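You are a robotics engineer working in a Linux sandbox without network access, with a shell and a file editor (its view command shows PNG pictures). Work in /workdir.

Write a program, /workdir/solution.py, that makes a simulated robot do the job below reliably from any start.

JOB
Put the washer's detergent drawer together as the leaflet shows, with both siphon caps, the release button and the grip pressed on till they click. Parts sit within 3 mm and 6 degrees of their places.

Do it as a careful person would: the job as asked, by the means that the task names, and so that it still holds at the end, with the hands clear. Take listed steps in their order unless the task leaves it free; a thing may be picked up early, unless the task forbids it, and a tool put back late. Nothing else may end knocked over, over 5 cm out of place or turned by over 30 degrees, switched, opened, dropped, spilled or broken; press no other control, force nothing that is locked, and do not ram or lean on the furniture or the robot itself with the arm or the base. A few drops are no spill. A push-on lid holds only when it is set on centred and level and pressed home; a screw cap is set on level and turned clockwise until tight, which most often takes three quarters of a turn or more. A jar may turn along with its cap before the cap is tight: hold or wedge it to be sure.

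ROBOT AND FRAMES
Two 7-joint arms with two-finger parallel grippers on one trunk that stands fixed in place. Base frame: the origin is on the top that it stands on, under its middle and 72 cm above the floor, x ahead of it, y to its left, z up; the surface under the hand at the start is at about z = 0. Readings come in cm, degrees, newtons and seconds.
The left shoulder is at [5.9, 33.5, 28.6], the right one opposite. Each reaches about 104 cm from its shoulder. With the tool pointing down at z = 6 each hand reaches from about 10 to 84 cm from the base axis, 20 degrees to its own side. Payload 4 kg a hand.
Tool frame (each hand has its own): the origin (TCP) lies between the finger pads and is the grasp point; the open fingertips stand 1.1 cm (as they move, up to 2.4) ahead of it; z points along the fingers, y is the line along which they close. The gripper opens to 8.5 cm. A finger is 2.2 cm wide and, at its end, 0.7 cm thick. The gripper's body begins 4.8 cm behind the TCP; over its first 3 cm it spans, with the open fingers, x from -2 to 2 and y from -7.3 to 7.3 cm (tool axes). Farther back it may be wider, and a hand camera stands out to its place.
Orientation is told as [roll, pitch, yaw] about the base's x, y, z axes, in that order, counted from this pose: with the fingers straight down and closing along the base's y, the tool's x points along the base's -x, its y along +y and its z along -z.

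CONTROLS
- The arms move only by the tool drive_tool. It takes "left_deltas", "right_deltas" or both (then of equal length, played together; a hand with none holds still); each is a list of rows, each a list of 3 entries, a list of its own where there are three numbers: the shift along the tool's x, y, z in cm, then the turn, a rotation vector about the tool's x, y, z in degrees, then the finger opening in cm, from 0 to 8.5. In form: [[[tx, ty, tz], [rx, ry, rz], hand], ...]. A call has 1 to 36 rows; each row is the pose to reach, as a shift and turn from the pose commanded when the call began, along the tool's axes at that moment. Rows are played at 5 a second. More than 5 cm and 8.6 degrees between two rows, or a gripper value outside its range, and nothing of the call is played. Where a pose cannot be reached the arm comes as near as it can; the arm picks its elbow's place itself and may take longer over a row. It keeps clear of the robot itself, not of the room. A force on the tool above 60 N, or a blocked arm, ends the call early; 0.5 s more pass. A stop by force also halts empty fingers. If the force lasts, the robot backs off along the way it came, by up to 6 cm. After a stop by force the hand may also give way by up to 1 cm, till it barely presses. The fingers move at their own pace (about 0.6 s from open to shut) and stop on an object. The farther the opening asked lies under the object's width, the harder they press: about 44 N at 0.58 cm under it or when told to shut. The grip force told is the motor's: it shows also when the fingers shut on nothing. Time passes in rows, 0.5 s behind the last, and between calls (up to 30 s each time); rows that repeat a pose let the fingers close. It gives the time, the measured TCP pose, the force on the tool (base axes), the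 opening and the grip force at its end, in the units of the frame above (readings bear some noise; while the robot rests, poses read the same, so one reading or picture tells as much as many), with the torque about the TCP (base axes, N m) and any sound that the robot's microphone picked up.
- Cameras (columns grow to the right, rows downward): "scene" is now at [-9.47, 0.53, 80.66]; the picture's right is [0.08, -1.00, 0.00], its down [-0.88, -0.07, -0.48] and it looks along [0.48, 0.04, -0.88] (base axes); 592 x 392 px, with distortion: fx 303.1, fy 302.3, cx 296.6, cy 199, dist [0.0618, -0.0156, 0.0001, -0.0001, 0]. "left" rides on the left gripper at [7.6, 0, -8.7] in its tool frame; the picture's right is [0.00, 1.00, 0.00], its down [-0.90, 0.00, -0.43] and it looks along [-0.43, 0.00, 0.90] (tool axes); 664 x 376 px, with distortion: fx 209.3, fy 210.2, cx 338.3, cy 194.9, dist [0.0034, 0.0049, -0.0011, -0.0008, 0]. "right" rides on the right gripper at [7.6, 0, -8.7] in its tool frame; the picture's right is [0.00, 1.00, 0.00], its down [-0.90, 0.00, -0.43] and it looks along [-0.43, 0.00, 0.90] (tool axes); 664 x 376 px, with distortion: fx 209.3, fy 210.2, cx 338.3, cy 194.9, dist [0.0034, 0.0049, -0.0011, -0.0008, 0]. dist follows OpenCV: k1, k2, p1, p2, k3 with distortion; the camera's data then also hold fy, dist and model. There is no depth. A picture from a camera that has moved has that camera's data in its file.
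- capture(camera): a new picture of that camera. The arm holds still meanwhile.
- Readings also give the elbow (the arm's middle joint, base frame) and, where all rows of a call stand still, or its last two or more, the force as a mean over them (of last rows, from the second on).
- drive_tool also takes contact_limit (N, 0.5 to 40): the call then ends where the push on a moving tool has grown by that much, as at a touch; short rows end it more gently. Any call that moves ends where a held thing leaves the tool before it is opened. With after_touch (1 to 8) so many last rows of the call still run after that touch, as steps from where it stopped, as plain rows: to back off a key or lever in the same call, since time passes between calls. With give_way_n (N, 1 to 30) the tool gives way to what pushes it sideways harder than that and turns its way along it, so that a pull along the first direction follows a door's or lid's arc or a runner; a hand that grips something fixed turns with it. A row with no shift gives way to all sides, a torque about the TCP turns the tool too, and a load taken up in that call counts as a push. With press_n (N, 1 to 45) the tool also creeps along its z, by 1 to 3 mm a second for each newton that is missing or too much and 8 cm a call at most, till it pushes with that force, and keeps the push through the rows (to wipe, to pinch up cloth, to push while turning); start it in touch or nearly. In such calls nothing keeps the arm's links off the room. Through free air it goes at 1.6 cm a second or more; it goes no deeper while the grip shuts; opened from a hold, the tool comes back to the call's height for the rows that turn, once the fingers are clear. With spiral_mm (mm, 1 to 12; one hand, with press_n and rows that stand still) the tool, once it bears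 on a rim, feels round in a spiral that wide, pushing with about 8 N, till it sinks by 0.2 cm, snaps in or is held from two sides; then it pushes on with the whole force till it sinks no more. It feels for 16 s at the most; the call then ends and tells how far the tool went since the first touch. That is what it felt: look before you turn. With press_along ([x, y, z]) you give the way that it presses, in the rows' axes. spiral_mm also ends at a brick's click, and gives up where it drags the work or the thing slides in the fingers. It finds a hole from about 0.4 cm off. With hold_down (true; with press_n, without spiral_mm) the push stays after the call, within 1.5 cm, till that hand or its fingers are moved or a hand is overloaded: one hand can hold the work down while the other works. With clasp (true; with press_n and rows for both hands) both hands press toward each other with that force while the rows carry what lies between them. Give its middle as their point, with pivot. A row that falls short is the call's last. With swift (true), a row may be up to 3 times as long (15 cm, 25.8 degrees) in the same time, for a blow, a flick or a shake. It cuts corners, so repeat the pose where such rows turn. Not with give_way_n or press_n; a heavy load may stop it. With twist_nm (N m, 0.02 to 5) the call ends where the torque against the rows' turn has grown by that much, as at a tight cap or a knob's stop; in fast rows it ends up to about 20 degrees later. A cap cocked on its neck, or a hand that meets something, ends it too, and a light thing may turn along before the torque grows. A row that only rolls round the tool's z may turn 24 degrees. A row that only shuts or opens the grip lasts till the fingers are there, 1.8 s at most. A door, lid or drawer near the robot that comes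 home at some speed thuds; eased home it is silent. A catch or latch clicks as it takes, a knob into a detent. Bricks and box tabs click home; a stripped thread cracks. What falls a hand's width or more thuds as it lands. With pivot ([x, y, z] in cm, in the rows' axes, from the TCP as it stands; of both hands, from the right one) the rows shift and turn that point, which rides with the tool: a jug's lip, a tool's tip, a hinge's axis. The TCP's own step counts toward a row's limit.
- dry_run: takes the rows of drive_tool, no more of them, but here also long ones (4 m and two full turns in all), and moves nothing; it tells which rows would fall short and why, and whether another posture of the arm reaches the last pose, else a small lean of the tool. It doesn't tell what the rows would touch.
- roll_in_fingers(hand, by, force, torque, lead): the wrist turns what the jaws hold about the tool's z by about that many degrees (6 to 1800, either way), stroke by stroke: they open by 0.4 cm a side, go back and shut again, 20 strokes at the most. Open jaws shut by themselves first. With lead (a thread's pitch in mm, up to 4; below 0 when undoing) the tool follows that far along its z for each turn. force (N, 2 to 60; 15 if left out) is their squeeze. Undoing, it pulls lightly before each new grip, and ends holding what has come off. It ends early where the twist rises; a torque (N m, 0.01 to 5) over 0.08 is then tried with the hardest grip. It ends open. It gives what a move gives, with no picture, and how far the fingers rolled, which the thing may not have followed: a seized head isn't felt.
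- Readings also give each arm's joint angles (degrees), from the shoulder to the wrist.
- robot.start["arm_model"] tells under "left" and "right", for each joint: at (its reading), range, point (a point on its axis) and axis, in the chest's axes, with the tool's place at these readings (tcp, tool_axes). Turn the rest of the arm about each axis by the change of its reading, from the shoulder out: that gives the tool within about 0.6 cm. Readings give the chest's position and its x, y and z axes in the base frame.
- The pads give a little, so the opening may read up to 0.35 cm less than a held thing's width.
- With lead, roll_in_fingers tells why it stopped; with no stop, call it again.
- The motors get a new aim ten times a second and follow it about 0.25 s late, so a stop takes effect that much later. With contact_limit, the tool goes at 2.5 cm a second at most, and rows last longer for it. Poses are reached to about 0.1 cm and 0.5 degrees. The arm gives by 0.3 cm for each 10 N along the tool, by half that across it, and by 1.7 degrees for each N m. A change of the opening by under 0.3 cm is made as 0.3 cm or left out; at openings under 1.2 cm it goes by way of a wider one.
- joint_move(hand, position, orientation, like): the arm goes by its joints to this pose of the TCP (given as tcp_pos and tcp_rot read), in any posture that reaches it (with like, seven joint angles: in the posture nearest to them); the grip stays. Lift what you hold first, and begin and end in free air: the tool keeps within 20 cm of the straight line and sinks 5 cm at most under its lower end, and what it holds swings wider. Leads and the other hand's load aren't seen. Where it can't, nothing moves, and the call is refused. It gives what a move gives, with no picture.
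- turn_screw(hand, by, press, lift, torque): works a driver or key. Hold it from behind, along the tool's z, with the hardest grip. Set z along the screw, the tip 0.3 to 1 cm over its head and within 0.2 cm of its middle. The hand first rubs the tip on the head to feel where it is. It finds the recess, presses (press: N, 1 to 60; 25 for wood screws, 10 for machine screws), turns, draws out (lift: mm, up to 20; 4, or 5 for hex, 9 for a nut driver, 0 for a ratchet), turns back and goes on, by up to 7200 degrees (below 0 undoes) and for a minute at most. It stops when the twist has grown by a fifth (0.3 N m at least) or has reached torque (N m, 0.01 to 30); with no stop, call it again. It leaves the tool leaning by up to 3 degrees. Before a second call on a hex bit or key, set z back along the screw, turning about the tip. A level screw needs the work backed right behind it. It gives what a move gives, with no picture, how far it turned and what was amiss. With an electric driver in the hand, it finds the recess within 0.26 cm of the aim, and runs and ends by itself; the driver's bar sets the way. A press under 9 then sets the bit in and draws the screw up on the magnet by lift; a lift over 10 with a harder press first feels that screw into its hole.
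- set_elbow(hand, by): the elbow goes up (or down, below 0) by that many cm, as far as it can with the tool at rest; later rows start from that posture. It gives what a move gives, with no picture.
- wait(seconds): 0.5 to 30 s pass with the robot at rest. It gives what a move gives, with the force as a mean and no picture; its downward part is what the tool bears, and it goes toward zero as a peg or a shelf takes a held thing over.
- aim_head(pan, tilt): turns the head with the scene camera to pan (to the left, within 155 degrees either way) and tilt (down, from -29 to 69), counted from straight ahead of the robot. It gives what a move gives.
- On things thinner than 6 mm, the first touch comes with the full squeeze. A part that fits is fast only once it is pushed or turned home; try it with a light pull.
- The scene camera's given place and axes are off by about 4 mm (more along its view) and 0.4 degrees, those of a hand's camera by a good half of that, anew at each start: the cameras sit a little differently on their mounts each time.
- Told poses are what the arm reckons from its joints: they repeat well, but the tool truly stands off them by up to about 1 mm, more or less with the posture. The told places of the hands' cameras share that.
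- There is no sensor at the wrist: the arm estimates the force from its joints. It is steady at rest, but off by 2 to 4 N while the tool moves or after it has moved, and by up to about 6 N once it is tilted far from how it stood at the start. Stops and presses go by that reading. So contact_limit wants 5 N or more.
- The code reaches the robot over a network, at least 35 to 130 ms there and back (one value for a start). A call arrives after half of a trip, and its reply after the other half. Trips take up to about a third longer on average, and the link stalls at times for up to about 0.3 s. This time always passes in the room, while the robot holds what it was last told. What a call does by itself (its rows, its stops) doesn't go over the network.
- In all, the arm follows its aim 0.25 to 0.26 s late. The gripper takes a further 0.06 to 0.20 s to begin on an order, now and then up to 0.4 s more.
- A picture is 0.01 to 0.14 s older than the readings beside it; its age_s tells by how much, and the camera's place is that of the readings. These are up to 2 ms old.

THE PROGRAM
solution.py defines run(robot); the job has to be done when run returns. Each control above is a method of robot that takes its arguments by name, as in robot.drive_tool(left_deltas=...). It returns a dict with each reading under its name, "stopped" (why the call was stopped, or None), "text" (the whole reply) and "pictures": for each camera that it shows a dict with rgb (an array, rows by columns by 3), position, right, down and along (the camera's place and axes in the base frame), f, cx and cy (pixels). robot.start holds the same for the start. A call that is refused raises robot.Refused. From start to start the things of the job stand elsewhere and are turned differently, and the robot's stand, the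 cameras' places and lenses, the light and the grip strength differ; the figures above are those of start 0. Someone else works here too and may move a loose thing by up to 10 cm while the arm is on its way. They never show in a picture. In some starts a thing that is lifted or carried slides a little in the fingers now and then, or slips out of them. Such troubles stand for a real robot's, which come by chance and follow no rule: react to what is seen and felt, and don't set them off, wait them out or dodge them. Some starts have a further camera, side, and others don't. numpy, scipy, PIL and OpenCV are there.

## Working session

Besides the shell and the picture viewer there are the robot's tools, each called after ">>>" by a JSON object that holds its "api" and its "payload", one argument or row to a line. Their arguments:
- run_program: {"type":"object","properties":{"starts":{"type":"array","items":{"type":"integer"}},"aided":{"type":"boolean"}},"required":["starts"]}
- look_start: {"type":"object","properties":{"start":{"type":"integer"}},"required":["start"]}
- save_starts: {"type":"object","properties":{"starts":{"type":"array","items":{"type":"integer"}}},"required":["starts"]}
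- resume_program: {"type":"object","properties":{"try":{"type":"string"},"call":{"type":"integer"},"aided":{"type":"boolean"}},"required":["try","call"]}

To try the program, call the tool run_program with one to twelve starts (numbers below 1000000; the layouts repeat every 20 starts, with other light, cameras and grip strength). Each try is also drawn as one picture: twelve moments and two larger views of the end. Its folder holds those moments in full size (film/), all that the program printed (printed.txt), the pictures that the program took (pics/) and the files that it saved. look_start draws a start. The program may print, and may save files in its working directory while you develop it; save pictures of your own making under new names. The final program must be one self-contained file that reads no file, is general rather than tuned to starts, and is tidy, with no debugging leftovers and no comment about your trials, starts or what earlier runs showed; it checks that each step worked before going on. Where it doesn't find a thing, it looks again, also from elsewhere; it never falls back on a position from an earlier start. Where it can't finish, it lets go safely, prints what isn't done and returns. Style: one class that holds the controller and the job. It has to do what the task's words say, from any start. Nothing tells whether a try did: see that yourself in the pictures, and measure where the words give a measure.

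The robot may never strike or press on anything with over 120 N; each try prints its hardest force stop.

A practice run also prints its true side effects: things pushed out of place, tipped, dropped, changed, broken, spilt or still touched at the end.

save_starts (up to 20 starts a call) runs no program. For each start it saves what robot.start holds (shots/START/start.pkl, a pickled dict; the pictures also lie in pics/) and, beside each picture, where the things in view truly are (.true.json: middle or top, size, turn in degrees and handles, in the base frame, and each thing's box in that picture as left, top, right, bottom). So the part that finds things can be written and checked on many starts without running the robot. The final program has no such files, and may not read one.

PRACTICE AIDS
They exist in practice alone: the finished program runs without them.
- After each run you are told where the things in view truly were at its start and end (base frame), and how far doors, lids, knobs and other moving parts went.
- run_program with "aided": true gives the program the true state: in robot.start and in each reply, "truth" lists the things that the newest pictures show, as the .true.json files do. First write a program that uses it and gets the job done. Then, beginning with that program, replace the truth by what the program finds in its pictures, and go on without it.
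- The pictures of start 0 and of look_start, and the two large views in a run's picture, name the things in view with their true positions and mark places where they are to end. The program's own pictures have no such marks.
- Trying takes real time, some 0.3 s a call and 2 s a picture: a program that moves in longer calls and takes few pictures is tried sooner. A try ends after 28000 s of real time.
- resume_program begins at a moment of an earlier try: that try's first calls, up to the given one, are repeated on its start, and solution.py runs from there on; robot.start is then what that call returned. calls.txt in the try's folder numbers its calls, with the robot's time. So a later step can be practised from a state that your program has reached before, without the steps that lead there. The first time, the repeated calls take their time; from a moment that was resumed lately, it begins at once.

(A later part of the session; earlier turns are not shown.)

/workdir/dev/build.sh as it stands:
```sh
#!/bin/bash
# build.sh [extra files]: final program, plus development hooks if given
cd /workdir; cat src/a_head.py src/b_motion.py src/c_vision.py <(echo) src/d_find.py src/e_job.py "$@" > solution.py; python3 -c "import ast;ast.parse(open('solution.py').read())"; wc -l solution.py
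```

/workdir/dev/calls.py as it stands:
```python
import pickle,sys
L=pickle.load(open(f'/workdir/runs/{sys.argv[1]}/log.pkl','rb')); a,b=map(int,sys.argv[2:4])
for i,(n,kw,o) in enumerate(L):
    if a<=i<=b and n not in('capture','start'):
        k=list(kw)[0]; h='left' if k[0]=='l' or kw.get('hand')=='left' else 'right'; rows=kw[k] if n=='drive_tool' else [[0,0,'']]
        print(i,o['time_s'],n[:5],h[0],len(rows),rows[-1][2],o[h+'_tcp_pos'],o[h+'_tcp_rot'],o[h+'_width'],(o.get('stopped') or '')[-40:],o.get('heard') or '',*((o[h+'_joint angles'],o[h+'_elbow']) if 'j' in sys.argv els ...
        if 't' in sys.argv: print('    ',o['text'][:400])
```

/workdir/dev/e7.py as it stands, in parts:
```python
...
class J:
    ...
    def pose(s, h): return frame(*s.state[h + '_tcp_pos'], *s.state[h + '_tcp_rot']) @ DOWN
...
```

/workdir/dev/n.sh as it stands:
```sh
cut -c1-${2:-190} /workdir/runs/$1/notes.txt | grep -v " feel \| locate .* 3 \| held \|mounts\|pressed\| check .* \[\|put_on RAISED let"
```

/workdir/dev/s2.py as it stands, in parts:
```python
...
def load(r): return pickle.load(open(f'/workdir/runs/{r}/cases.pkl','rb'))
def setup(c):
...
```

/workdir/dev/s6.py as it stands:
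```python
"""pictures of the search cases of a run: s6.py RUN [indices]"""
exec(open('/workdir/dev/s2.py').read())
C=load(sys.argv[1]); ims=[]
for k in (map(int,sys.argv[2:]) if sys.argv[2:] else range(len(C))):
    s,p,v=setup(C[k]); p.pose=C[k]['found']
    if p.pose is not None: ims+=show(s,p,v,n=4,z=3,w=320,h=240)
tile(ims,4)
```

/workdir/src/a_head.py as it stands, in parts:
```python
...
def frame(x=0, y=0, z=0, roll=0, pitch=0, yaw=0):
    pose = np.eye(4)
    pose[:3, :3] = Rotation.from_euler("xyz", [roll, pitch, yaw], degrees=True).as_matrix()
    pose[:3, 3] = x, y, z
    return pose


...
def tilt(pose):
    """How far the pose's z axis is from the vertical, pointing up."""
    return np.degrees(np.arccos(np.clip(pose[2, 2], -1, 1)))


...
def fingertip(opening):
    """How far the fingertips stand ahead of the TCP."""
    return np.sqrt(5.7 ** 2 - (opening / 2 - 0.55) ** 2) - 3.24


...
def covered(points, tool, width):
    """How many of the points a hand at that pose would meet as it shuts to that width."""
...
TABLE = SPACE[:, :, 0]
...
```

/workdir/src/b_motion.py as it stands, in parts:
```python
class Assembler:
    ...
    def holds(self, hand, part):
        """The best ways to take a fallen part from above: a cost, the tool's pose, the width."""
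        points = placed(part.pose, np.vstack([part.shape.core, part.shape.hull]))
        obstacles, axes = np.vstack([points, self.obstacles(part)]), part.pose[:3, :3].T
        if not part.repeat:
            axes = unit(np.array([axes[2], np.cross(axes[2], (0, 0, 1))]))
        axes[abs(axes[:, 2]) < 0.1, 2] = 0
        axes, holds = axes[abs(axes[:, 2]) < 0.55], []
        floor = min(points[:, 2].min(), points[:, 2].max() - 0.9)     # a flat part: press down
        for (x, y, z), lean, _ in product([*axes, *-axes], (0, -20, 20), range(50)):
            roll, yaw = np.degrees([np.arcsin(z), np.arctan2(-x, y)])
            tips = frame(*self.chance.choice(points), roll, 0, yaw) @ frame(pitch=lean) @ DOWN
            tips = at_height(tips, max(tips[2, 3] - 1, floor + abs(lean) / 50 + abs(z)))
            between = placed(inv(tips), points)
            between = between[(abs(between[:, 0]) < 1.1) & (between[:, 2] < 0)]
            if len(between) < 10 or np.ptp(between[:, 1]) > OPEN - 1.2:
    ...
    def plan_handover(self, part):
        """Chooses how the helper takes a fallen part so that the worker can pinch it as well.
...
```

>>> {"api": "run_program", "payload": {
  "starts": [24]
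}}

```text
start 24: the program ran to its end; ended at 1013 s after 548 calls; force stops 0; side effects: none; picture: runs/025_start24/film.png
truly, at the start (base frame, cm): softener insert middle [40.7, 30.5, 3.7], turned -90.0 degrees; bleach insert middle [40.7, 13.0, 3.7], turned -90.0 degrees; prewash insert middle [40.7, -16.5, 4.0], turned -90.0 degrees; liquid gate middle [30.5, -14.0, 4.2], turned -90.0 degrees; outlet grid middle [30.5, -20.0, 4.2], turned -90.0 degrees; dispenser front middle [26.3, 33.0, 4.7], turned -90.0 degrees; blue siphon cap middle [41.0, 21.5, 3.3], turned -90.0 degrees; yellow siphon cap middle [41.0, 4.8, 3.3], turned -90.0 degrees; release button middle [21.5, -17.0, 2.5], turned -90.0 degrees; dispenser grip middle [36.5, 40.0, 1.8], turned -90.0 degrees; detergent drawer leaflet middle [57.5, 5.4, 13.3], turned -90.0 degrees; dispenser body middle [27.0, 14.0, 3.4], turned -90.0 degrees; blue work board middle [31.5, 10.0, 1.1], turned -90.0 degrees; blue sun tee middle [52.7, -38.1, 3.5], its own corners (two of the hem, then the upper outer ends) [[43.5, -35.9, 0.5], [61.7, -34.0, 0.6], [57.6, -37.5, 0.5], [48.8, -39.3, 0.5]], the middle of its top edge [59.1, -41.1, 1.5], 19% lying open; laundry tray middle [52.5, -37.0, 2.5], turned -180.0 degrees
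truly, at the end (base frame, cm): softener insert middle [30.5, 19.9, 4.1], turned -90.0 degrees; bleach insert middle [30.5, 11.8, 4.1], turned -90.0 degrees; prewash insert middle [23.7, 21.5, 4.4], turned -90.0 degrees; liquid gate middle [23.6, 12.9, 4.6], turned -90.0 degrees; outlet grid middle [23.6, 6.0, 4.6], turned -90.0 degrees; dispenser front middle [27.1, 27.6, 4.2], turned -90.0 degrees; blue siphon cap middle [30.5, 19.9, 5.7], turned -91.0 degrees; yellow siphon cap middle [30.5, 11.8, 5.7], turned -90.0 degrees; release button middle [30.5, 5.5, 5.5], turned -111.0 degrees; dispenser grip middle [36.5, 40.0, 1.8], turned -90.0 degrees; dispenser body middle [27.0, 14.0, 3.4], turned -90.0 degrees; blue work board middle [31.5, 10.0, 1.1], turned -90.0 degrees; folded orange tee middle [53.5, 56.6, 4.0], turned -89.0 degrees; folded yellow tee middle [54.5, 57.0, 1.9], turned -91.0 degrees; teal work board middle [54.0, 57.0, 0.5], turned -90.0 degrees; blue sun tee middle [52.7, -38.1, 3.5], its own corners (two of the hem, then the upper outer ends) [[43.5, -35.9, 0.5], [61.7, -34.0, 0.6], [57.6, -37.5, 0.5], [48.8, -39.3, 0.5]], the middle of its top edge [59.1, -41.1, 1.5], 19% lying open
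Trouble with the bleach insert: let fall.
Trouble with the release button: let fall.
Trouble with the release button: the fingers met something on their way.
Trouble with the front: let fall.
Trouble with the front: it can't be taken as it lies.
Trouble with the front: it can't be taken as it lies.
Trouble with the front: it can't be taken as it lies.
Trouble with the front: it can't be taken as it lies.
front FAILED
The drawer is put together.
cpu 274 pecks {'rele': 3}
```

```bash
cd /workdir; bash dev/n.sh 025_start24 230 | tail -22; grep "held rel" runs/025_start24/notes.txt | cut -c1-170; grep -n "feel" runs/025_start24/notes.txt | sed -n '/^[0-9]*: *6[0-9][0-9]/p' | cut -c1-110 | tail -22; python3 dev/s6.py 025_start24 1 2 3
```

```text
537.2 #312 put_on RAISED the fingers met something on their way
594.0 #346 search release button 0.58 36.52 middle [35.47 -5.46  2.36] up [ 1.    0.01 -0.05] x [-0.05  0.19 -0.98] spot [29.5 -2.5]
594.0 #346 handover cost 1.39 width 1.72 hold [-0.31 -1.6   0.29] [0.19 0.98 0.05] [ 0.98 -0.19  0.  ] pinch [ 0.26 -0.   -0.97] [-0. -1.  0.]
678.7 #367 recovered release button
721.7 #408 == done release button
725.1 #411 locate front 1 0.49 [26.22 32.99  0.88  0.1  -0.    0.09]
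772.7 #449 search front 0.62 95.25 middle [27.05 28.41  3.5 ] up [ 0.    0.78 -0.63] x [-1.  0. -0.] spot [36.5 -5.5]
772.7 #449 plan_handover RAISED it can't be taken as it lies
772.7 #449 recover RAISED it can't be taken as it lies
772.7 #449 put_on RAISED it can't be taken as it lies
840.9 #480 search front 0.67 69.98 middle [27.07 27.63  4.16] up [-0.   -0.78  0.63] x [ 1. -0.  0.] spot [36.5 -5.5]
840.9 #480 plan_handover RAISED it can't be taken as it lies
840.9 #480 recover RAISED it can't be taken as it lies
840.9 #480 put_on RAISED it can't be taken as it lies
906.9 #511 search front 0.67 192.66 middle [27.07 27.64  4.16] up [-0.   -0.78  0.63] x [ 1. -0.  0.] spot [36.5 -5.5]
906.9 #511 plan_handover RAISED it can't be taken as it lies
906.9 #511 recover RAISED it can't be taken as it lies
906.9 #511 put_on RAISED it can't be taken as it lies
973.9 #542 search front 0.66 186.59 middle [27.06 27.64  4.15] up [-0.   -0.78  0.63] x [ 1. -0.  0.] spot [36.5 -5.5]
973.9 #542 plan_handover RAISED it can't be taken as it lies
973.9 #542 recover RAISED it can't be taken as it lies
973.9 #542 put_on RAISED it can't be taken as it lies
683.4 #372 held release button 0.54 [-0.02  0.    0.05 -0.   -0.98 -0.  ] body 0.63 off [-0.08  0.12  4.96  0.12  1.23  0.56]
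687.1 #376 held release button 0.53 [-0.01 -0.    0.04 -0.   -1.08 -0.  ] body 0.63 off [ 0.02  0.05  2.03  0.1  -0.07 -0.12]
693.0 #383 held release button 0.54 [ 0.03 -0.    0.05 -0.   -1.88 -0.  ] body 0.62 off [ 0.03 -0.1   2.11  0.    0.63  0.56]
698.9 #390 held release button 0.49 [-0.03 -0.    0.03 -0.    0.32 -0.  ] body 0.63 off [ 0.14 -0.04  2.09 -0.23 -2.37  0.03]
704.7 #397 held release button 0.56 [-0.01 -0.    0.01 -0.    0.04 -0.  ] body 0.62 off [ 0.   -0.08  2.15 -0.13  0.48 -0.24]
94:636.5 #352 feel False [ 0.   -0.08  0.02] 
95:658.3 #362 feel False [ 0.02 -0.   -0.  ] 
98:687.1 #374 feel False [ 0.03  0.03 -0.06] 
100:690.5 #378 feel True [0.04 0.07 0.54] 
101:693.0 #381 feel False [ 0.04 -0.07  0.01] 
103:696.4 #385 feel True [-0.    0.04  0.56] 
104:698.9 #388 feel False [ 0.01 -0.03 -0.01] 
```

View /workdir/tmp/a.png

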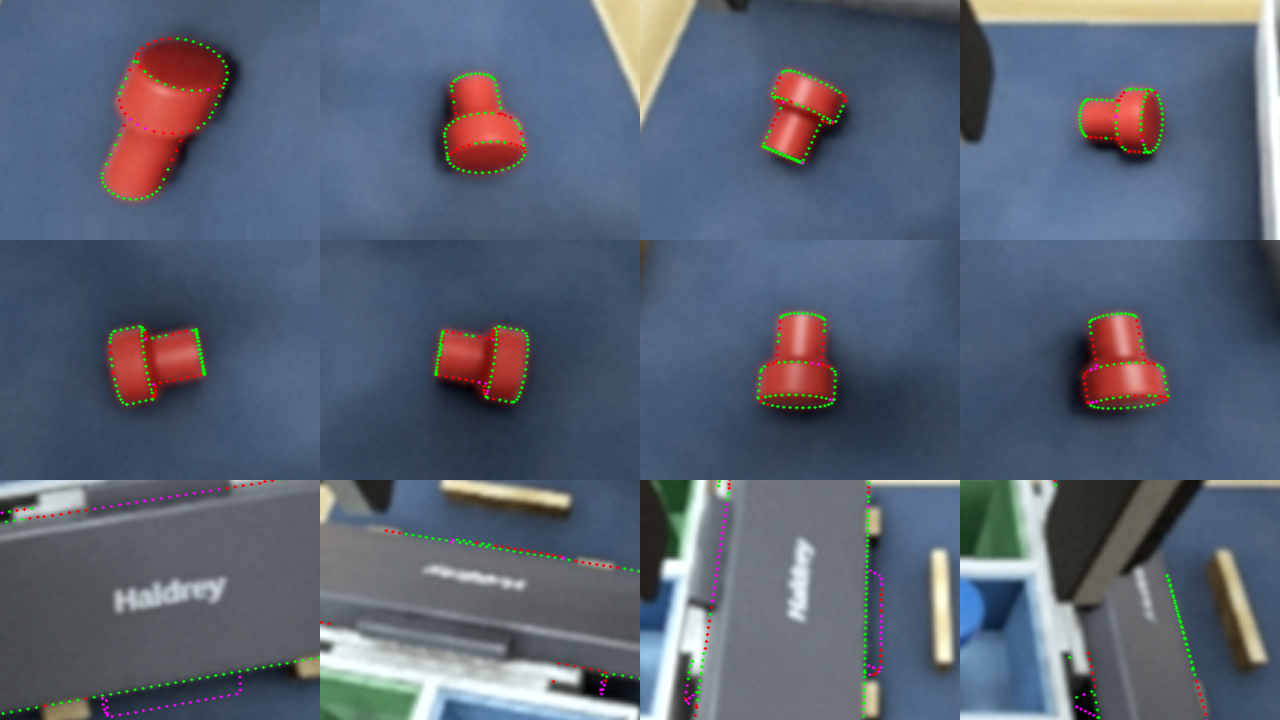

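```bash
cd /workdir && sed -n '84,116p' runs/025_start24/notes.txt | cut -c1-200 | grep -v " held "; python3 dev/calls.py 025_start24 377 406 | cut -c1-120
```

```text
430.5 #264 put_on RAISED let fall
469.5 #296 search release button 0.62 27.52 middle [25.13 -4.06  2.13] up [0.21 0.96 0.21] x [ 0.93 -0.13 -0.34] spot [36.5 -5.5]
469.5 #296 handover cost 2.59 width 2.71 hold [ 0.34 -1.93  2.38] [-0.17  0.98  0.14] [0.99 0.17 0.  ] pinch [ 0.26 -0.   -0.97] [-0. -1.  0.]
517.8 #302 feel False [-0.02  0.03 -0.07] 
537.2 #312 feel True [0.09 0.92 0.95] 
537.2 #312 recover RAISED the fingers met something on their way
537.2 #312 put_on RAISED the fingers met something on their way
558.5 #317 feel True [0.01 0.06 2.23] 
594.0 #346 search release button 0.58 36.52 middle [35.47 -5.46  2.36] up [ 1.    0.01 -0.05] x [-0.05  0.19 -0.98] spot [29.5 -2.5]
594.0 #346 handover cost 1.39 width 1.72 hold [-0.31 -1.6   0.29] [0.19 0.98 0.05] [ 0.98 -0.19  0.  ] pinch [ 0.26 -0.   -0.97] [-0. -1.  0.]
636.5 #352 feel False [ 0.   -0.08  0.02] 
658.3 #362 feel False [ 0.02 -0.   -0.  ] 
678.7 #367 recovered release button
687.1 #374 feel False [ 0.03  0.03 -0.06] 
690.5 #378 feel True [0.04 0.07 0.54] 
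693.0 #381 feel False [ 0.04 -0.07  0.01] 
696.4 #385 feel True [-0.    0.04  0.56] 
698.9 #388 feel False [ 0.01 -0.03 -0.01] 
702.2 #392 feel True [-0.06 -0.04  0.62] 
704.7 #395 feel False [ 0.05 -0.03  0.01] 
708.0 #399 feel False [ 0.06  0.03 -0.01] 
709.3 #400 feel True [0.02 0.01 0.77] 
715.0 #404 feel True [-0.01 -0.07  0.91] 
718.5 #406 pressed release button
721.7 #408 == done release button
725.1 #411 locate front 1 0.49 [26.22 32.99  0.88  0.1  -0.    0.09]
730.2 #414 feel False [ 0.04 -0.01 -0.01] 
736.1 #418 put_on RAISED let fall
377 689.0 drive l 1 0.0 [30.46, 5.48, 9.81] [-0.1, 16.2, 179.8] 2.77  
378 690.5 drive l 4 0.0 [30.48, 5.56, 9.36] [-0.1, 16.2, 179.8] 2.77 row's line, as far along as the tool got 
379 691.3 drive l 1 0.0 [30.47, 5.55, 9.91] [-0.1, 16.2, 179.9] 2.77  
380 692.2 drive l 1 0.0 [30.37, 5.46, 10.64] [0.0, 16.2, -179.7] 2.77  
381 693.0 drive l 1 0.0 [30.48, 5.42, 10.23] [-0.1, 16.3, -179.7] 2.77  
384 694.9 drive l 1 0.0 [30.39, 5.48, 9.75] [-0.2, 16.7, 179.7] 2.77  
385 696.4 drive l 4 0.0 [30.41, 5.56, 9.38] [-0.2, 16.7, 179.8] 2.77 row's line, as far along as the tool got 
386 697.2 drive l 1 0.0 [30.42, 5.43, 9.92] [-0.1, 16.7, 179.7] 2.77  
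387 698.1 drive l 1 0.0 [30.38, 5.53, 10.6] [-0.1, 16.7, 179.8] 2.77  
388 698.9 drive l 1 0.0 [30.42, 5.49, 10.21] [0.1, 17.1, 179.8] 2.77  
391 700.8 drive l 1 0.0 [30.5, 5.51, 9.8] [-0.2, 14.9, 179.7] 2.77  
392 702.2 drive l 4 0.0 [30.49, 5.48, 9.44] [-0.2, 14.9, 179.7] 2.77 row's line, as far along as the tool got 
393 703.0 drive l 1 0.0 [30.49, 5.51, 9.98] [-0.1, 15.0, 179.8] 2.77  
394 703.9 drive l 1 0.0 [30.62, 5.6, 10.62] [0.1, 14.6, 179.8] 2.77  
395 704.7 drive l 1 0.0 [30.5, 5.49, 10.23] [0.1, 14.5, 179.8] 2.77  
398 706.5 drive l 1 0.0 [30.37, 5.54, 9.67] [0.0, 15.0, 179.8] 2.77  
399 708.0 drive l 4 0.0 [30.42, 5.59, 8.77] [0.0, 15.1, 179.7] 2.77  
400 709.3 drive l 3 0.0 [30.38, 5.57, 8.25] [-0.1, 15.3, 180.0] 2.77 row's line, as far along as the tool got 
401 710.8 drive l 3 3.4699999999999998 [30.35, 5.58, 8.23] [-0.1, 15.3, 179.9] 3.47  
402 711.8 drive l 2 3.4699999999999998 [29.4, 5.57, 11.65] [-0.1, 15.3, 179.9] 3.47  
403 713.2 drive l 4 0.0 [29.79, 5.62, 10.53] [0.1, 14.8, 180.0] 0.0  
404 715.0 drive l 7 0.0 [29.81, 5.52, 9.79] [0.1, 14.8, 180.0] 0.0 row's line, as far along as the tool got 
405 717.4 drive l 9 0.0 [29.72, 5.5, 9.6] [0.3, 14.7, -180.0] 0.0  snap
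406 718.5 drive l 2 0.0 [29.78, 5.68, 11.26] [-0.1, 15.2, -179.6] 0.0  
```

```bash
cd /workdir && python3 dev/calls.py 025_start24 353 353 | cut -c1-120; python3 dev/calls.py 025_start24 303 313 | cut -c1-120; cat dev/h1.py
```

```text
353 638.2 drive r 4 0.0 [34.22, -5.54, 4.05] [0.3, 0.0, -179.4] 1.76  
303 519.4 drive r 4 0.0 [25.12, -3.68, 4.16] [0.0, 20.0, -102.3] 2.77  
304 521.4 drive r 3 0.0 [25.2, -3.77, 6.15] [0.0, 20.0, -102.3] 2.77  
305 522.7 drive r 3 0.0 [25.16, -3.81, 19.02] [0.0, 20.0, -102.3] 2.77  
306 526.7 joint r 1  [35.27, 5.27, 27.93] [-17.3, 48.2, -113.1] 2.77  
307 530.8 joint l 1  [35.73, 14.05, 32.8] [49.7, 5.7, 174.8] 8.5  
310 532.7 drive l 2 4.3 [35.72, 14.04, 32.81] [49.7, 5.7, 174.8] 4.37  
311 533.5 drive l 1 4.3 [35.59, 13.26, 33.09] [45.9, 6.5, 174.0] 4.37  
312 537.2 drive l 16 4.3 [35.74, 8.74, 28.79] [45.9, 6.9, 174.5] 4.37 row's line, as far along as the tool got 
313 538.6 drive l 3 5.07 [35.63, 8.75, 28.81] [45.9, 6.9, 174.0] 5.03  
"""offline check of plan_handover"""
import os,time
os.environ['OPENBLAS_NUM_THREADS']='1'
src=lambda n:open('/workdir/src/'+n).read()
exec(src('a_head.py')+src('b_motion.py')+src('c_vision.py')+'\n'+src('d_find.py')+src('e_job.py'))
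np.set_printoptions(precision=2,suppress=True,linewidth=220)
class R: start={'left_tcp_pos':[33,34,30],'left_tcp_rot':[0,0,180],'right_tcp_pos':[24,-32,35],'right_tcp_rot':[0,0,90]}
s=Assembler(R()); s.body.pose=frame(27,13.5,.9)
print([s.posture(h,REST[h]) for h in SIDE])
s.parts[0].pose=s.seat(s.parts[0]);s.parts[8].pose=s.seat(s.parts[8])
for p in s.parts:
    old=p.pose
    if p.name in ('yellow siphon cap','outlet grid','bleach insert'): continue
    for rp in ((90,0),(0,90),(180,0)):
        pose=frame(30,-8,0,*rp,30); pose=raised(pose,.9-placed(pose,p.shape.hull)[:,2].min()); p.pose=pose
        t=time.process_time()
        try:
            c,h,w=s.plan_handover(p); m=s.meeting_pose(p,p.grasp,h); T=p.pose@h
            print('%-8s'%p.name[:8],rp,'cost %.1f/%.1f w %.2f lean %.0f tip %.2f'%(c,s.holds('left',p)[0][0],w,180-tilt(T),(T@frame(z=fingertip(w)))[2,3]),'at',h[:3,3].round(1),'R7',s.posture('right',T)[6].round(),s.posture('right',m@h)[6].round(),'L7',s.posture('left',m@p.grasp)[6].round(),'%.1fs'%(time.process_time()-t))
        except RuntimeError as e: print(p.name,rp,e)
    p.pose=old
```

```bash
cd /workdir && python3 - <<'E'
def sub(f,a,b,n=1):
    t=open('src/'+f).read(); assert t.count(a)>=1,(f,a); open('src/'+f,'w').write(t.replace(a,b) if n==0 else t.replace(a,b,n))
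sub('b_motion.py','''        obstacles, axes = np.vstack([points, self.obstacles(part)]), part.pose[:3, :3].T
''','''        ground = TABLE[norm(TABLE - points.mean(0), axis=2) < 10] + (0, 0, 0.2)
        obstacles, axes = np.vstack([points, ground, self.obstacles(part)]), part.pose[:3, :3].T
''')
sub('b_motion.py','abs(axes[:, 2]) < 0.55]','abs(axes[:, 2]) < 0.85]')
E
cat > dev/h3.py <<'E'
exec(open('/workdir/dev/s2.py').read())
import time
for r in sys.argv[1:]:
  for k,c in enumerate(load(r)):
    s,p,v=setup(c); p.pose=c['found']
    if p.pose is None or tilt(p.pose)<25 or s.body.pose is None: continue
    t=time.process_time(); ob=s.obstacles(p)
    try:
        o=s.holds('left',p)[0]; cost,h,w=s.plan_handover(p); T=p.pose@h
        print(r[:3],k,'%-8s'%p.name[:8],'up',p.pose[:3,2].round(1),'cost %.1f/%.1f w %.2f/%.2f'%(cost,o[0],w,o[2]),'approach',T[:3,2].round(1),o[1][:3,2].round(1),'tip %.2f'%(T@frame(z=fingertip(w)))[2,3],'hits',covered(ob,T,w),covered(ob,o[1],o[2]),'%.1fs'%(time.process_time()-t),flush=True)
    except RuntimeError as e: print(p.name,e)
E
python3 dev/h3.py 025_start24 024_start23 021_start22
```

```text
025 1 release  up [0.2 1.  0.2] cost 2.7/1.0 w 2.71/2.71 approach [ 0.1  0.3 -0.9] [ 0.  0. -1.] tip 1.30 hits 0 0 12.5s
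025 2 release  up [ 1.  0. -0.] cost 1.3/0.8 w 1.72/2.71 approach [ 0.3  0.  -0.9] [ 0.  0. -1.] tip 1.83 hits 0 0 11.0s
025 3 front    up [ 0.   0.8 -0.6] cost 3.0/1.7 w 1.20/6.50 approach [ 0.3  0.7 -0.6] [-0.  -0.6 -0.8] tip 4.93 hits 1 3 3.3s
025 4 front    up [-0.  -0.8  0.6] cost 3.9/1.7 w 1.20/6.50 approach [ 0.3  0.7 -0.6] [-0.  -0.6 -0.8] tip 5.29 hits 0 0 4.0s
025 5 front    up [-0.  -0.8  0.6] cost 3.9/1.7 w 1.20/6.50 approach [ 0.3  0.7 -0.6] [-0.  -0.6 -0.8] tip 5.30 hits 0 0 3.9s
025 6 front    up [-0.  -0.8  0.6] cost 3.9/1.7 w 1.20/6.50 approach [ 0.3  0.7 -0.6] [-0.  -0.6 -0.8] tip 5.28 hits 0 0 3.8s
024 3 blue sip up [ 0.9 -0.5  0.1] cost 5.5/1.0 w 2.70/2.70 approach [-0.  0. -1.] [ 0.  0. -1.] tip 1.72 hits 3 0 15.4s
024 4 blue sip up [-1.   0.   0.1] cost 1.1/0.7 w 2.11/2.05 approach [ 0. -0. -1.] [ 0.  0. -1.] tip 0.95 hits 0 0 10.1s
024 5 yellow s up [-0.3  0.9  0.1] cost 4.0/0.9 w 4.66/4.66 approach [-0.   0.1 -1. ] [-0.   0.1 -1. ] tip 2.41 hits 0 0 11.2s
024 6 liquid g up [0.  0.5 0.9] cost 26.3/0.9 w 6.46/6.45 approach [ 0.   0.3 -0.9] [ 0.  0. -1.] tip 1.60 hits 0 0 5.1s
024 7 liquid g up [-0.  1.  0.] cost 1.1/1.1 w 6.40/6.40 approach [-0. -0. -1.] [ 0.  0. -1.] tip 0.50 hits 0 0 4.8s
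024 8 outlet g up [-0.  1.  0.] cost 1.1/1.1 w 6.41/6.41 approach [ 0.  0. -1.] [ 0.  0. -1.] tip 0.44 hits 0 0 4.8s
024 10 front    up [ 0.1 -1.  -0.2] cost 3.1/3.4 w 6.40/6.40 approach [-0.4  0.2 -0.9] [-0.   0.2 -1. ] tip 1.31 hits 0 15 1.8s
024 11 front    up [ 0.  -1.   0.3] cost 2.0/2.0 w 6.41/6.40 approach [ 0.  -0.3 -1. ] [ 0.  -0.3 -1. ] tip 2.89 hits 0 0 2.1s
024 12 front    up [-1. -0.  0.] cost 2.7/2.1 w 6.42/6.42 approach [-0.   0.3 -0.9] [ 0.  0. -1.] tip 6.31 hits 2 0 1.9s
021 0 liquid g up [-0.3  1.   0. ] cost 1.1/1.1 w 6.41/6.41 approach [-0.  0. -1.] [ 0.  0. -1.] tip 0.38 hits 0 0 5.3s
021 1 liquid g up [-0.5  0.9  0. ] cost 1.2/1.2 w 6.41/6.41 approach [ 0.  0. -1.] [ 0.  0. -1.] tip 0.47 hits 0 0 4.9s
021 2 outlet g up [-0.4  0.9  0. ] cost 1.1/1.1 w 6.41/6.41 approach [-0.  0. -1.] [ 0.  0. -1.] tip 0.42 hits 0 0 5.1s
```

```bash
cd /workdir && cp tmp/cfg.py tmp/cfg_random.py && cat > tmp/cfg.py <<'E'
DROP = {'front': 1, 'grip': 1}; ALL = False; MODE = 'way'; SEED = 0; TRIES = 3
E
dev/build.sh dev/hooks.py dev/drops.py tmp/cfg.py
```

```text
1268 solution.py
```

>>> {"api": "run_program", "payload": {
  "starts": [24,25,26,27]
}}

```text
start 24: the program ran to its end; ended at 397 s after 207 calls; force stops 0; side effects: none; picture: runs/026_start24/film.png
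truly, at the start (base frame, cm): softener insert middle [40.7, 30.5, 3.7], turned -90.0 degrees; bleach insert middle [40.7, 13.0, 3.7], turned -90.0 degrees; prewash insert middle [40.7, -16.5, 4.0], turned -90.0 degrees; liquid gate middle [30.5, -14.0, 4.2], turned -90.0 degrees; outlet grid middle [30.5, -20.0, 4.2], turned -90.0 degrees; dispenser front middle [26.3, 33.0, 4.7], turned -90.0 degrees; blue siphon cap middle [41.0, 21.5, 3.3], turned -90.0 degrees; yellow siphon cap middle [41.0, 4.8, 3.3], turned -90.0 degrees; release button middle [21.5, -17.0, 2.5], turned -90.0 degrees; dispenser grip middle [36.5, 40.0, 1.8], turned -90.0 degrees; detergent drawer leaflet middle [57.5, 5.4, 13.3], turned -90.0 degrees; dispenser body middle [27.0, 14.0, 3.4], turned -90.0 degrees; blue work board middle [31.5, 10.0, 1.1], turned -90.0 degrees; blue sun tee middle [52.7, -38.1, 3.5], its own corners (two of the hem, then the upper outer ends) [[43.5, -35.9, 0.5], [61.7, -34.0, 0.6], [57.6, -37.5, 0.5], [48.8, -39.3, 0.5]], the middle of its top edge [59.1, -41.1, 1.5], 19% lying open; laundry tray middle [52.5, -37.0, 2.5], turned -180.0 degrees
truly, at the end (base frame, cm): softener insert middle [40.7, 30.5, 3.7], turned -90.0 degrees; bleach insert middle [40.7, 13.0, 3.7], turned -90.0 degrees; prewash insert middle [40.7, -16.5, 4.0], turned -90.0 degrees; liquid gate middle [30.5, -14.0, 4.2], turned -90.0 degrees; outlet grid middle [30.5, -20.0, 4.2], turned -90.0 degrees; dispenser front middle [27.0, 25.7, 4.9], turned -90.0 degrees; blue siphon cap middle [41.0, 21.5, 3.3], turned -90.0 degrees; yellow siphon cap middle [41.0, 4.8, 3.3], turned -90.0 degrees; release button middle [21.5, -17.0, 2.5], turned -90.0 degrees; dispenser grip middle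 [27.0, 26.3, 8.5], turned -90.0 degrees; dispenser body middle [27.0, 13.9, 3.4], turned -90.0 degrees; blue work board middle [31.5, 10.0, 1.1], turned -90.0 degrees; detergent drawer leaflet middle [57.5, 5.4, 13.3], turned -90.0 degrees; folded orange tee middle [53.5, 56.6, 4.0], turned -89.0 degrees; blue sun tee middle [52.7, -38.1, 3.5], its own corners (two of the hem, then the upper outer ends) [[43.5, -35.9, 0.5], [61.7, -34.0, 0.6], [57.6, -37.5, 0.5], [48.8, -39.3, 0.5]], the middle of its top edge [59.1, -41.1, 1.5], 19% lying open; folded yellow tee middle [54.5, 57.0, 1.9], turned -91.0 degrees
Trouble with the front: let fall.
Trouble with the front: it found no way there; nothing moved.
Trouble with the grip: let fall.
The drawer is put together.
cpu 100 pecks {}

start 25: the program ran to its end; ended at 377 s after 257 calls; force stops 0; side effects: none; picture: runs/026_start25/film.png
truly, at the start (base frame, cm): softener insert middle [40.7, 30.5, 3.7], turned -90.0 degrees; bleach insert middle [40.7, 13.0, 3.7], turned -90.0 degrees; prewash insert middle [40.7, -16.5, 4.0], turned -90.0 degrees; liquid gate middle [30.5, -14.0, 4.2], turned -90.0 degrees; outlet grid middle [30.5, -20.0, 4.2], turned -90.0 degrees; dispenser front middle [26.3, 33.0, 4.7], turned -90.0 degrees; blue siphon cap middle [41.0, 21.5, 3.3], turned -90.0 degrees; yellow siphon cap middle [41.0, 4.8, 3.3], turned -90.0 degrees; release button middle [21.5, -17.0, 2.5], turned -90.0 degrees; dispenser grip middle [36.5, 40.0, 1.8], turned -90.0 degrees; detergent drawer leaflet middle [58.2, 10.9, 13.3], turned -91.0 degrees; blue sun tee middle [52.7, -38.1, 3.5], its own corners (two of the hem, then the upper outer ends) [[43.5, -35.9, 0.5], [61.7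, -34.0, 0.6], [57.6, -37.5, 0.5], [48.8, -39.3, 0.5]], the middle of its top edge [59.1, -41.1, 1.5], 19% lying open; dispenser body middle [27.0, 14.0, 3.4], turned -90.0 degrees; laundry tray middle [52.5, -37.0, 2.5], turned -180.0 degrees; blue work board middle [31.5, 10.0, 1.1], turned -90.0 degrees
truly, at the end (base frame, cm): softener insert middle [40.7, 30.5, 3.7], turned -90.0 degrees; bleach insert middle [40.7, 13.0, 3.7], turned -90.0 degrees; prewash insert middle [40.7, -16.5, 4.0], turned -90.0 degrees; liquid gate middle [30.5, -14.0, 4.2], turned -90.0 degrees; outlet grid middle [30.5, -20.0, 4.2], turned -90.0 degrees; dispenser front middle [27.0, 25.9, 4.9], turned -90.0 degrees; blue siphon cap middle [41.0, 21.5, 3.3], turned -90.0 degrees; yellow siphon cap middle [41.0, 4.8, 3.3], turned -90.0 degrees; release button middle [21.5, -17.0, 2.5], turned -90.0 degrees; dispenser grip middle [27.0, 26.4, 8.5], turned -90.0 degrees; dispenser body middle [27.0, 14.1, 3.4], turned -90.0 degrees; blue work board middle [31.5, 10.0, 1.1], turned -90.0 degrees; detergent drawer leaflet middle [58.2, 10.9, 13.3], turned -91.0 degrees; folded orange tee middle [53.5, 56.6, 4.0], turned -89.0 degrees; blue sun tee middle [52.7, -38.1, 3.5], its own corners (two of the hem, then the upper outer ends) [[43.5, -35.9, 0.5], [61.7, -34.0, 0.6], [57.6, -37.5, 0.5], [48.8, -39.3, 0.5]], the middle of its top edge [59.1, -41.1, 1.5], 19% lying open; folded yellow tee middle [54.5, 57.0, 1.9], turned -91.0 degrees
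Trouble with the front: let fall.
Trouble with the grip: let fall.
The drawer is put together.
cpu 81 pecks {'grip': 12}

start 26: the program ran to its end; ended at 337 s after 187 calls; force stops 0; side effects: none; picture: runs/026_start26/film.png
truly, at the start (base frame, cm): softener insert middle [40.7, 30.5, 3.7], turned -90.0 degrees; bleach insert middle [40.7, 13.0, 3.7], turned -90.0 degrees; prewash insert middle [40.7, -16.5, 4.0], turned -90.0 degrees; liquid gate middle [30.5, -14.0, 4.2], turned -90.0 degrees; outlet grid middle [30.5, -20.0, 4.2], turned -90.0 degrees; dispenser front middle [26.3, 33.0, 4.7], turned -90.0 degrees; blue siphon cap middle [41.0, 21.5, 3.3], turned -90.0 degrees; yellow siphon cap middle [41.0, 4.8, 3.3], turned -90.0 degrees; release button middle [21.5, -17.0, 2.5], turned -90.0 degrees; dispenser grip middle [36.5, 40.0, 1.8], turned -90.0 degrees; detergent drawer leaflet middle [57.4, 11.0, 13.3], turned -90.0 degrees; dispenser body middle [27.0, 14.0, 3.4], turned -90.0 degrees; blue work board middle [31.5, 10.0, 1.1], turned -90.0 degrees; blue sun tee middle [52.7, -38.1, 3.5], its own corners (two of the hem, then the upper outer ends) [[43.5, -35.9, 0.5], [61.7, -34.0, 0.6], [57.6, -37.5, 0.5], [48.8, -39.3, 0.5]], the middle of its top edge [59.1, -41.1, 1.5], 19% lying open; laundry tray middle [52.5, -37.0, 2.5], turned -180.0 degrees
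truly, at the end (base frame, cm): softener insert middle [40.7, 30.5, 3.7], turned -90.0 degrees; bleach insert middle [40.7, 13.0, 3.7], turned -90.0 degrees; prewash insert middle [40.7, -16.5, 4.0], turned -90.0 degrees; liquid gate middle [30.5, -14.0, 4.2], turned -90.0 degrees; outlet grid middle [30.5, -20.0, 4.2], turned -90.0 degrees; dispenser front middle [27.1, 25.8, 4.9], turned -90.0 degrees; blue siphon cap middle [41.0, 21.5, 3.3], turned -90.0 degrees; yellow siphon cap middle [41.0, 4.8, 3.3], turned -90.0 degrees; release button middle [21.5, -17.0, 2.5], turned -90.0 degrees; dispenser grip middle [27.1, 26.4, 8.5], turned -90.0 degrees; dispenser body middle [27.0, 14.0, 3.4], turned -90.0 degrees; blue work board middle [31.5, 10.0, 1.1], turned -90.0 degrees; detergent drawer leaflet middle [57.4, 11.0, 13.3], turned -90.0 degrees; folded orange tee middle [53.5, 56.6, 4.0], turned -89.0 degrees; blue sun tee middle [52.7, -38.1, 3.5], its own corners (two of the hem, then the upper outer ends) [[43.5, -35.9, 0.5], [61.7, -34.0, 0.6], [57.6, -37.5, 0.5], [48.8, -39.3, 0.5]], the middle of its top edge [59.1, -41.1, 1.5], 19% lying open; folded yellow tee middle [54.5, 57.0, 1.9], turned -91.0 degrees
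Trouble with the front: let fall.
Trouble with the grip: let fall.
The drawer is put together.
cpu 75 pecks {'grip': 2}

start 27: the program ran to its end; ended at 403 s after 213 calls; force stops 0; side effects: none; picture: runs/026_start27/film.png
truly, at the start (base frame, cm): softener insert middle [40.7, 30.5, 3.7], turned -90.0 degrees; bleach insert middle [40.7, 13.0, 3.7], turned -90.0 degrees; prewash insert middle [40.7, -16.5, 4.0], turned -90.0 degrees; liquid gate middle [30.5, -14.0, 4.2], turned -90.0 degrees; outlet grid middle [30.5, -20.0, 4.2], turned -90.0 degrees; dispenser front middle [26.3, 33.0, 4.7], turned -90.0 degrees; blue siphon cap middle [41.0, 21.5, 3.3], turned -90.0 degrees; yellow siphon cap middle [41.0, 4.8, 3.3], turned -90.0 degrees; release button middle [21.5, -17.0, 2.5], turned -90.0 degrees; dispenser grip middle [36.5, 40.0, 1.8], turned -90.0 degrees; detergent drawer leaflet middle [58.3, 10.0, 13.3], turned -90.0 degrees; dispenser body middle [27.0, 14.0, 3.4], turned -90.0 degrees; blue work board middle [31.5, 10.0, 1.1], turned -90.0 degrees; blue sun tee middle [52.6, -38.2, 3.5], its own corners (two of the hem, then the upper outer ends) [[43.5, -35.9, 0.5], [61.7, -34.0, 0.6], [57.6, -37.5, 0.5], [48.8, -39.4, 0.5]], the middle of its top edge [59.1, -41.2, 1.5], 19% lying open; laundry tray middle [52.5, -37.0, 2.5], turned 180.0 degrees; folded orange tee middle [53.5, 56.5, 4.0], turned -89.0 degrees
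truly, at the end (base frame, cm): softener insert middle [40.7, 30.5, 3.7], turned -90.0 degrees; bleach insert middle [40.7, 13.0, 3.7], turned -90.0 degrees; prewash insert middle [40.7, -16.5, 4.0], turned -90.0 degrees; liquid gate middle [30.5, -14.0, 4.2], turned -90.0 degrees; outlet grid middle [30.5, -20.0, 4.2], turned -90.0 degrees; dispenser front middle [27.0, 25.8, 4.9], turned -90.0 degrees; blue siphon cap middle [41.0, 21.5, 3.3], turned -90.0 degrees; yellow siphon cap middle [41.0, 4.8, 3.3], turned -90.0 degrees; release button middle [21.5, -17.0, 2.5], turned -90.0 degrees; dispenser grip middle [27.0, 26.3, 8.5], turned -90.0 degrees; dispenser body middle [27.0, 14.0, 3.4], turned -90.0 degrees; blue work board middle [31.5, 10.0, 1.1], turned -90.0 degrees; detergent drawer leaflet middle [58.3, 10.0, 13.3], turned -90.0 degrees; folded orange tee middle [53.5, 56.5, 4.0], turned -89.0 degrees; blue sun tee middle [52.6, -38.2, 3.5], its own corners (two of the hem, then the upper outer ends) [[43.5, -35.9, 0.5], [61.7, -34.0, 0.6], [57.6, -37.5, 0.5], [48.8, -39.4, 0.5]], the middle of its top edge [59.1, -41.2, 1.5], 19% lying open; folded yellow tee middle [54.5, 56.9, 1.9], turned -91.0 degrees
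Trouble with the front: let fall.
Trouble with the front: the fingers missed it.
Trouble with the grip: let fall.
The drawer is put together.
cpu 100 pecks {}
```

```bash
cd /workdir; for r in 24 25 26 27; do echo == $r; bash dev/n.sh 026_start$r 215 | grep -v "let fall\|put_on RAISED"; done; grep "held grip\|feel" runs/026_start25/notes.txt | tail -42 | grep -v "feel False" | cut -c1-150
```

```text
== 24
 65.8 #24 locate front 1 0.48 [26.22 33.03  0.87  0.1   0.    0.21]
110.9 #62 search front 0.58 173.84 middle [26.49 33.05  3.25] up [0.   1.   0.01] x [ 1. -0. -0.] spot [37. -5.]
110.9 #62 handover cost 2.07 width 6.52 hold [-3.99 -0.65  3.25] [ 0.    1.   -0.01] [-0.  0. -1.] pinch [-0.26  0.   -0.97] [-0. -1. -0.]
177.3 #94 search front 0.58 190.34 middle [26.48 33.04  3.25] up [0.   1.   0.01] x [ 1. -0. -0.] spot [37. -5.]
177.3 #94 handover cost 2.21 width 6.41 hold [-7.65 -0.67  3.31] [ 0.    1.   -0.01] [ 0.  0. -1.] pinch [-0.26  0.   -0.97] [-0. -1. -0.]
255.4 #115 recovered front
281.3 #134 == done front
285.5 #137 locate grip 1 0.85 [35.89 40.03  0.89  0.   -0.    0.08]
333.2 #176 search grip 0.69 51.5 middle [34.25 37.11  1.58] up [ 0.   -0.06  1.  ] x [ 1.    0.01 -0.  ] spot [37. -5.]
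360.6 #180 locate grip 1 0.7 [33.69 37.04  0.78  3.17  0.01  0.8 ]
397.4 #206 == done grip
== 25
 63.9 #24 locate front 1 0.63 [26.32 32.96  0.9   0.1   0.04 -0.26]
106.3 #62 search front 0.67 199.82 middle [25.62 34.56  3.42] up [-0.16  0.99 -0.  ] x [0.99 0.16 0.  ] spot [36.5 -5.5]
106.3 #62 handover cost 2.1 width 6.4 hold [-6.85 -0.7   3.3 ] [-0.  1.  0.] [-0.  0. -1.] pinch [-0.26  0.   -0.97] [-0. -1. -0.]
184.3 #83 recovered front
206.5 #102 == done front
210.5 #105 locate grip 1 0.79 [35.98 40.03  0.88  0.   -0.02 -0.57]
254.0 #144 search grip 0.71 165.69 middle [35.08 37.6   1.64] up [-0.01 -0.04  1.  ] x [ 1.   -0.02  0.  ] spot [36.5 -5.5]
280.2 #148 locate grip 1 0.64 [34.5  37.6   0.83  2.54 -0.31 -1.05]
376.6 #257 == done grip
== 26
 66.7 #24 locate front 1 0.58 [26.26 33.02  0.91  0.09  0.02  0.1 ]
110.8 #62 search front 0.66 248.21 middle [26.66 33.53  3.46] up [ 0.01  1.   -0.  ] x [ 1.   -0.01 -0.  ] spot [37. -5.]
110.8 #62 handover cost 2.08 width 5.6 hold [-5.19 -2.19  2.8 ] [0. 1. 0.] [-0.  0. -1.] pinch [-0.26  0.   -0.97] [-0. -1. -0.]
188.9 #83 recovered front
213.8 #102 == done front
216.6 #105 locate grip 1 0.87 [35.95 40.06  0.89  0.   -0.02  0.13]
263.2 #144 search grip 0.69 171.63 middle [34.68 37.02  1.7 ] up [-0.01 -0.06  1.  ] x [-1.    0.04 -0.  ] spot [37.5 -5. ]
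290.0 #148 locate grip 1 0.66 [34.19 36.99  0.89  3.52 -0.3  -1.95]
336.5 #187 == done grip
== 27
 62.8 #24 locate front 1 0.55 [26.14 33.05  0.88  0.11 -0.05 -0.04]
105.6 #62 search front 0.61 224.96 middle [26.36 33.21  3.32] up [0.01 1.   0.  ] x [ 1.   -0.01 -0.  ] spot [37.5 -4. ]
105.6 #62 handover cost 2.11 width 6.51 hold [-3.99 -0.66  3.25] [ 0.  1. -0.] [ 0.  0. -1.] pinch [-0.26  0.   -0.97] [-0. -1. -0.]
149.6 #69 recover RAISED the fingers missed it
188.2 #101 search front 0.62 168.76 middle [26.38 33.21  3.29] up [0.01 1.   0.  ] x [ 1.   -0.01 -0.  ] spot [36.5 -5.5]
188.2 #101 handover cost 2.21 width 6.4 hold [-7.64 -0.7   3.3 ] [ 0.  1. -0.] [ 0.  0. -1.] pinch [-0.26  0.   -0.97] [-0. -1. -0.]
265.3 #122 recovered front
289.8 #141 == done front
292.5 #144 locate grip 1 0.76 [35.85 40.    0.87  0.    0.   -0.14]
338.1 #183 search grip 0.63 45.41 middle [36.25 39.84  1.55] up [ 0.   -0.03  1.  ] x [0.99 0.13 0.  ] spot [36.5 -5.5]
364.9 #187 locate grip 1 0.78 [35.71 39.63  0.74  1.94  0.08  7.96]
402.6 #213 == done grip
293.5 #158 held grip 0.54 [ 0.05 -0.   -0.08  0.    0.86 -0.  ] body 0.61 off [ 0.1   0.03  4.07  0.43 -0.34 -0.7 ]
296.5 #162 held grip 0.57 [ 0.06 -0.   -0.05  0.    0.66  0.  ] body 0.6 off [ 0.01  0.02  1.73  0.18  0.16 -0.5 ]
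299.4 #164 feel True [0.02 0.05 0.51] 
301.8 #169 held grip 0.55 [ 0.08 -0.   -0.08  0.    0.53  0.  ] body 0.6 off [-0.06 -0.15  1.76 -0.36  0.4   0.47]
304.6 #171 feel True [ 0.05 -0.04  0.57] 
306.9 #176 held grip 0.59 [ 0.04 -0.   -0.11  0.    0.93  0.  ] body 0.59 off [-0.07  0.07  1.86  0.04 -0.24 -0.26]
309.8 #178 feel True [0.01 0.   0.62] 
312.0 #183 held grip 0.56 [ 0.04 -0.   -0.04  0.    0.76  0.  ] body 0.59 off [-0.03 -0.01  1.76 -0.14 -0.07 -0.1 ]
314.9 #185 feel True [ 0.04 -0.02  0.53] 
317.1 #190 held grip 0.55 [ 0.02 -0.   -0.05  0.    0.71  0.  ] body 0.6 off [-0.04  0.01  1.79  0.2   0.33  0.69]
320.1 #192 feel True [-0.02  0.03  0.51] 
322.3 #197 held grip 0.56 [ 0.03 -0.   -0.07  0.    0.86  0.  ] body 0.59 off [ 0.04 -0.04  1.83  0.12 -0.31 -0.41]
325.1 #199 feel True [-0.02  0.02  0.57] 
327.4 #204 held grip 0.55 [ 0.04 -0.   -0.08  0.    0.89  0.  ] body 0.59 off [-0.02 -0.04  1.76  0.14  0.28 -0.22]
330.3 #206 feel True [0.06 0.02 0.51] 
332.6 #211 held grip 0.58 [ 0.04 -0.   -0.12  0.    0.08  0.  ] body 0.6 off [-0.07 -0.07  1.79 -0.29  1.13  0.47]
335.5 #213 feel True [ 0.07 -0.03  0.59] 
337.8 #218 held grip 0.69 [ 0.55 -0.   -0.26 -0.   -0.28  0.  ] body 0.58 off [ 0.46 -0.04  1.78 -0.05  0.33  0.06]
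340.6 #220 feel True [-0.04 -0.    0.62] 
342.8 #225 held grip 0.66 [ 0.54 -0.   -0.26 -0.   -0.31  0.  ] body 0.61 off [ 0.05  0.04  1.79 -0.02  0.43 -0.05]
346.6 #227 feel True [-0.07 -0.07  0.52] 
348.9 #232 held grip 0.69 [ 0.56 -0.   -0.25 -0.   -0.33  0.  ] body 0.61 off [ 0.05  0.07  1.79  0.19  0.06 -0.28]
351.8 #234 feel True [-0.03  0.04  0.54] 
354.8 #239 held grip 0.67 [ 0.58 -0.   -0.28 -0.   -0.27  0.  ] body 0.59 off [-0.09  0.06  1.83 -0.33  0.06  0.21]
357.6 #241 feel True [0.03 0.   0.61] 
359.8 #246 held grip 0.65 [ 0.54 -0.   -0.25 -0.   -0.51 -0.  ] body 0.6 off [-0.05 -0.09  1.73  0.18  0.32  0.44]
364.1 #249 feel True [ 0.02 -0.07  0.7 ] 
369.5 #253 feel True [ 0.01 -0.01  0.9 ] 
```

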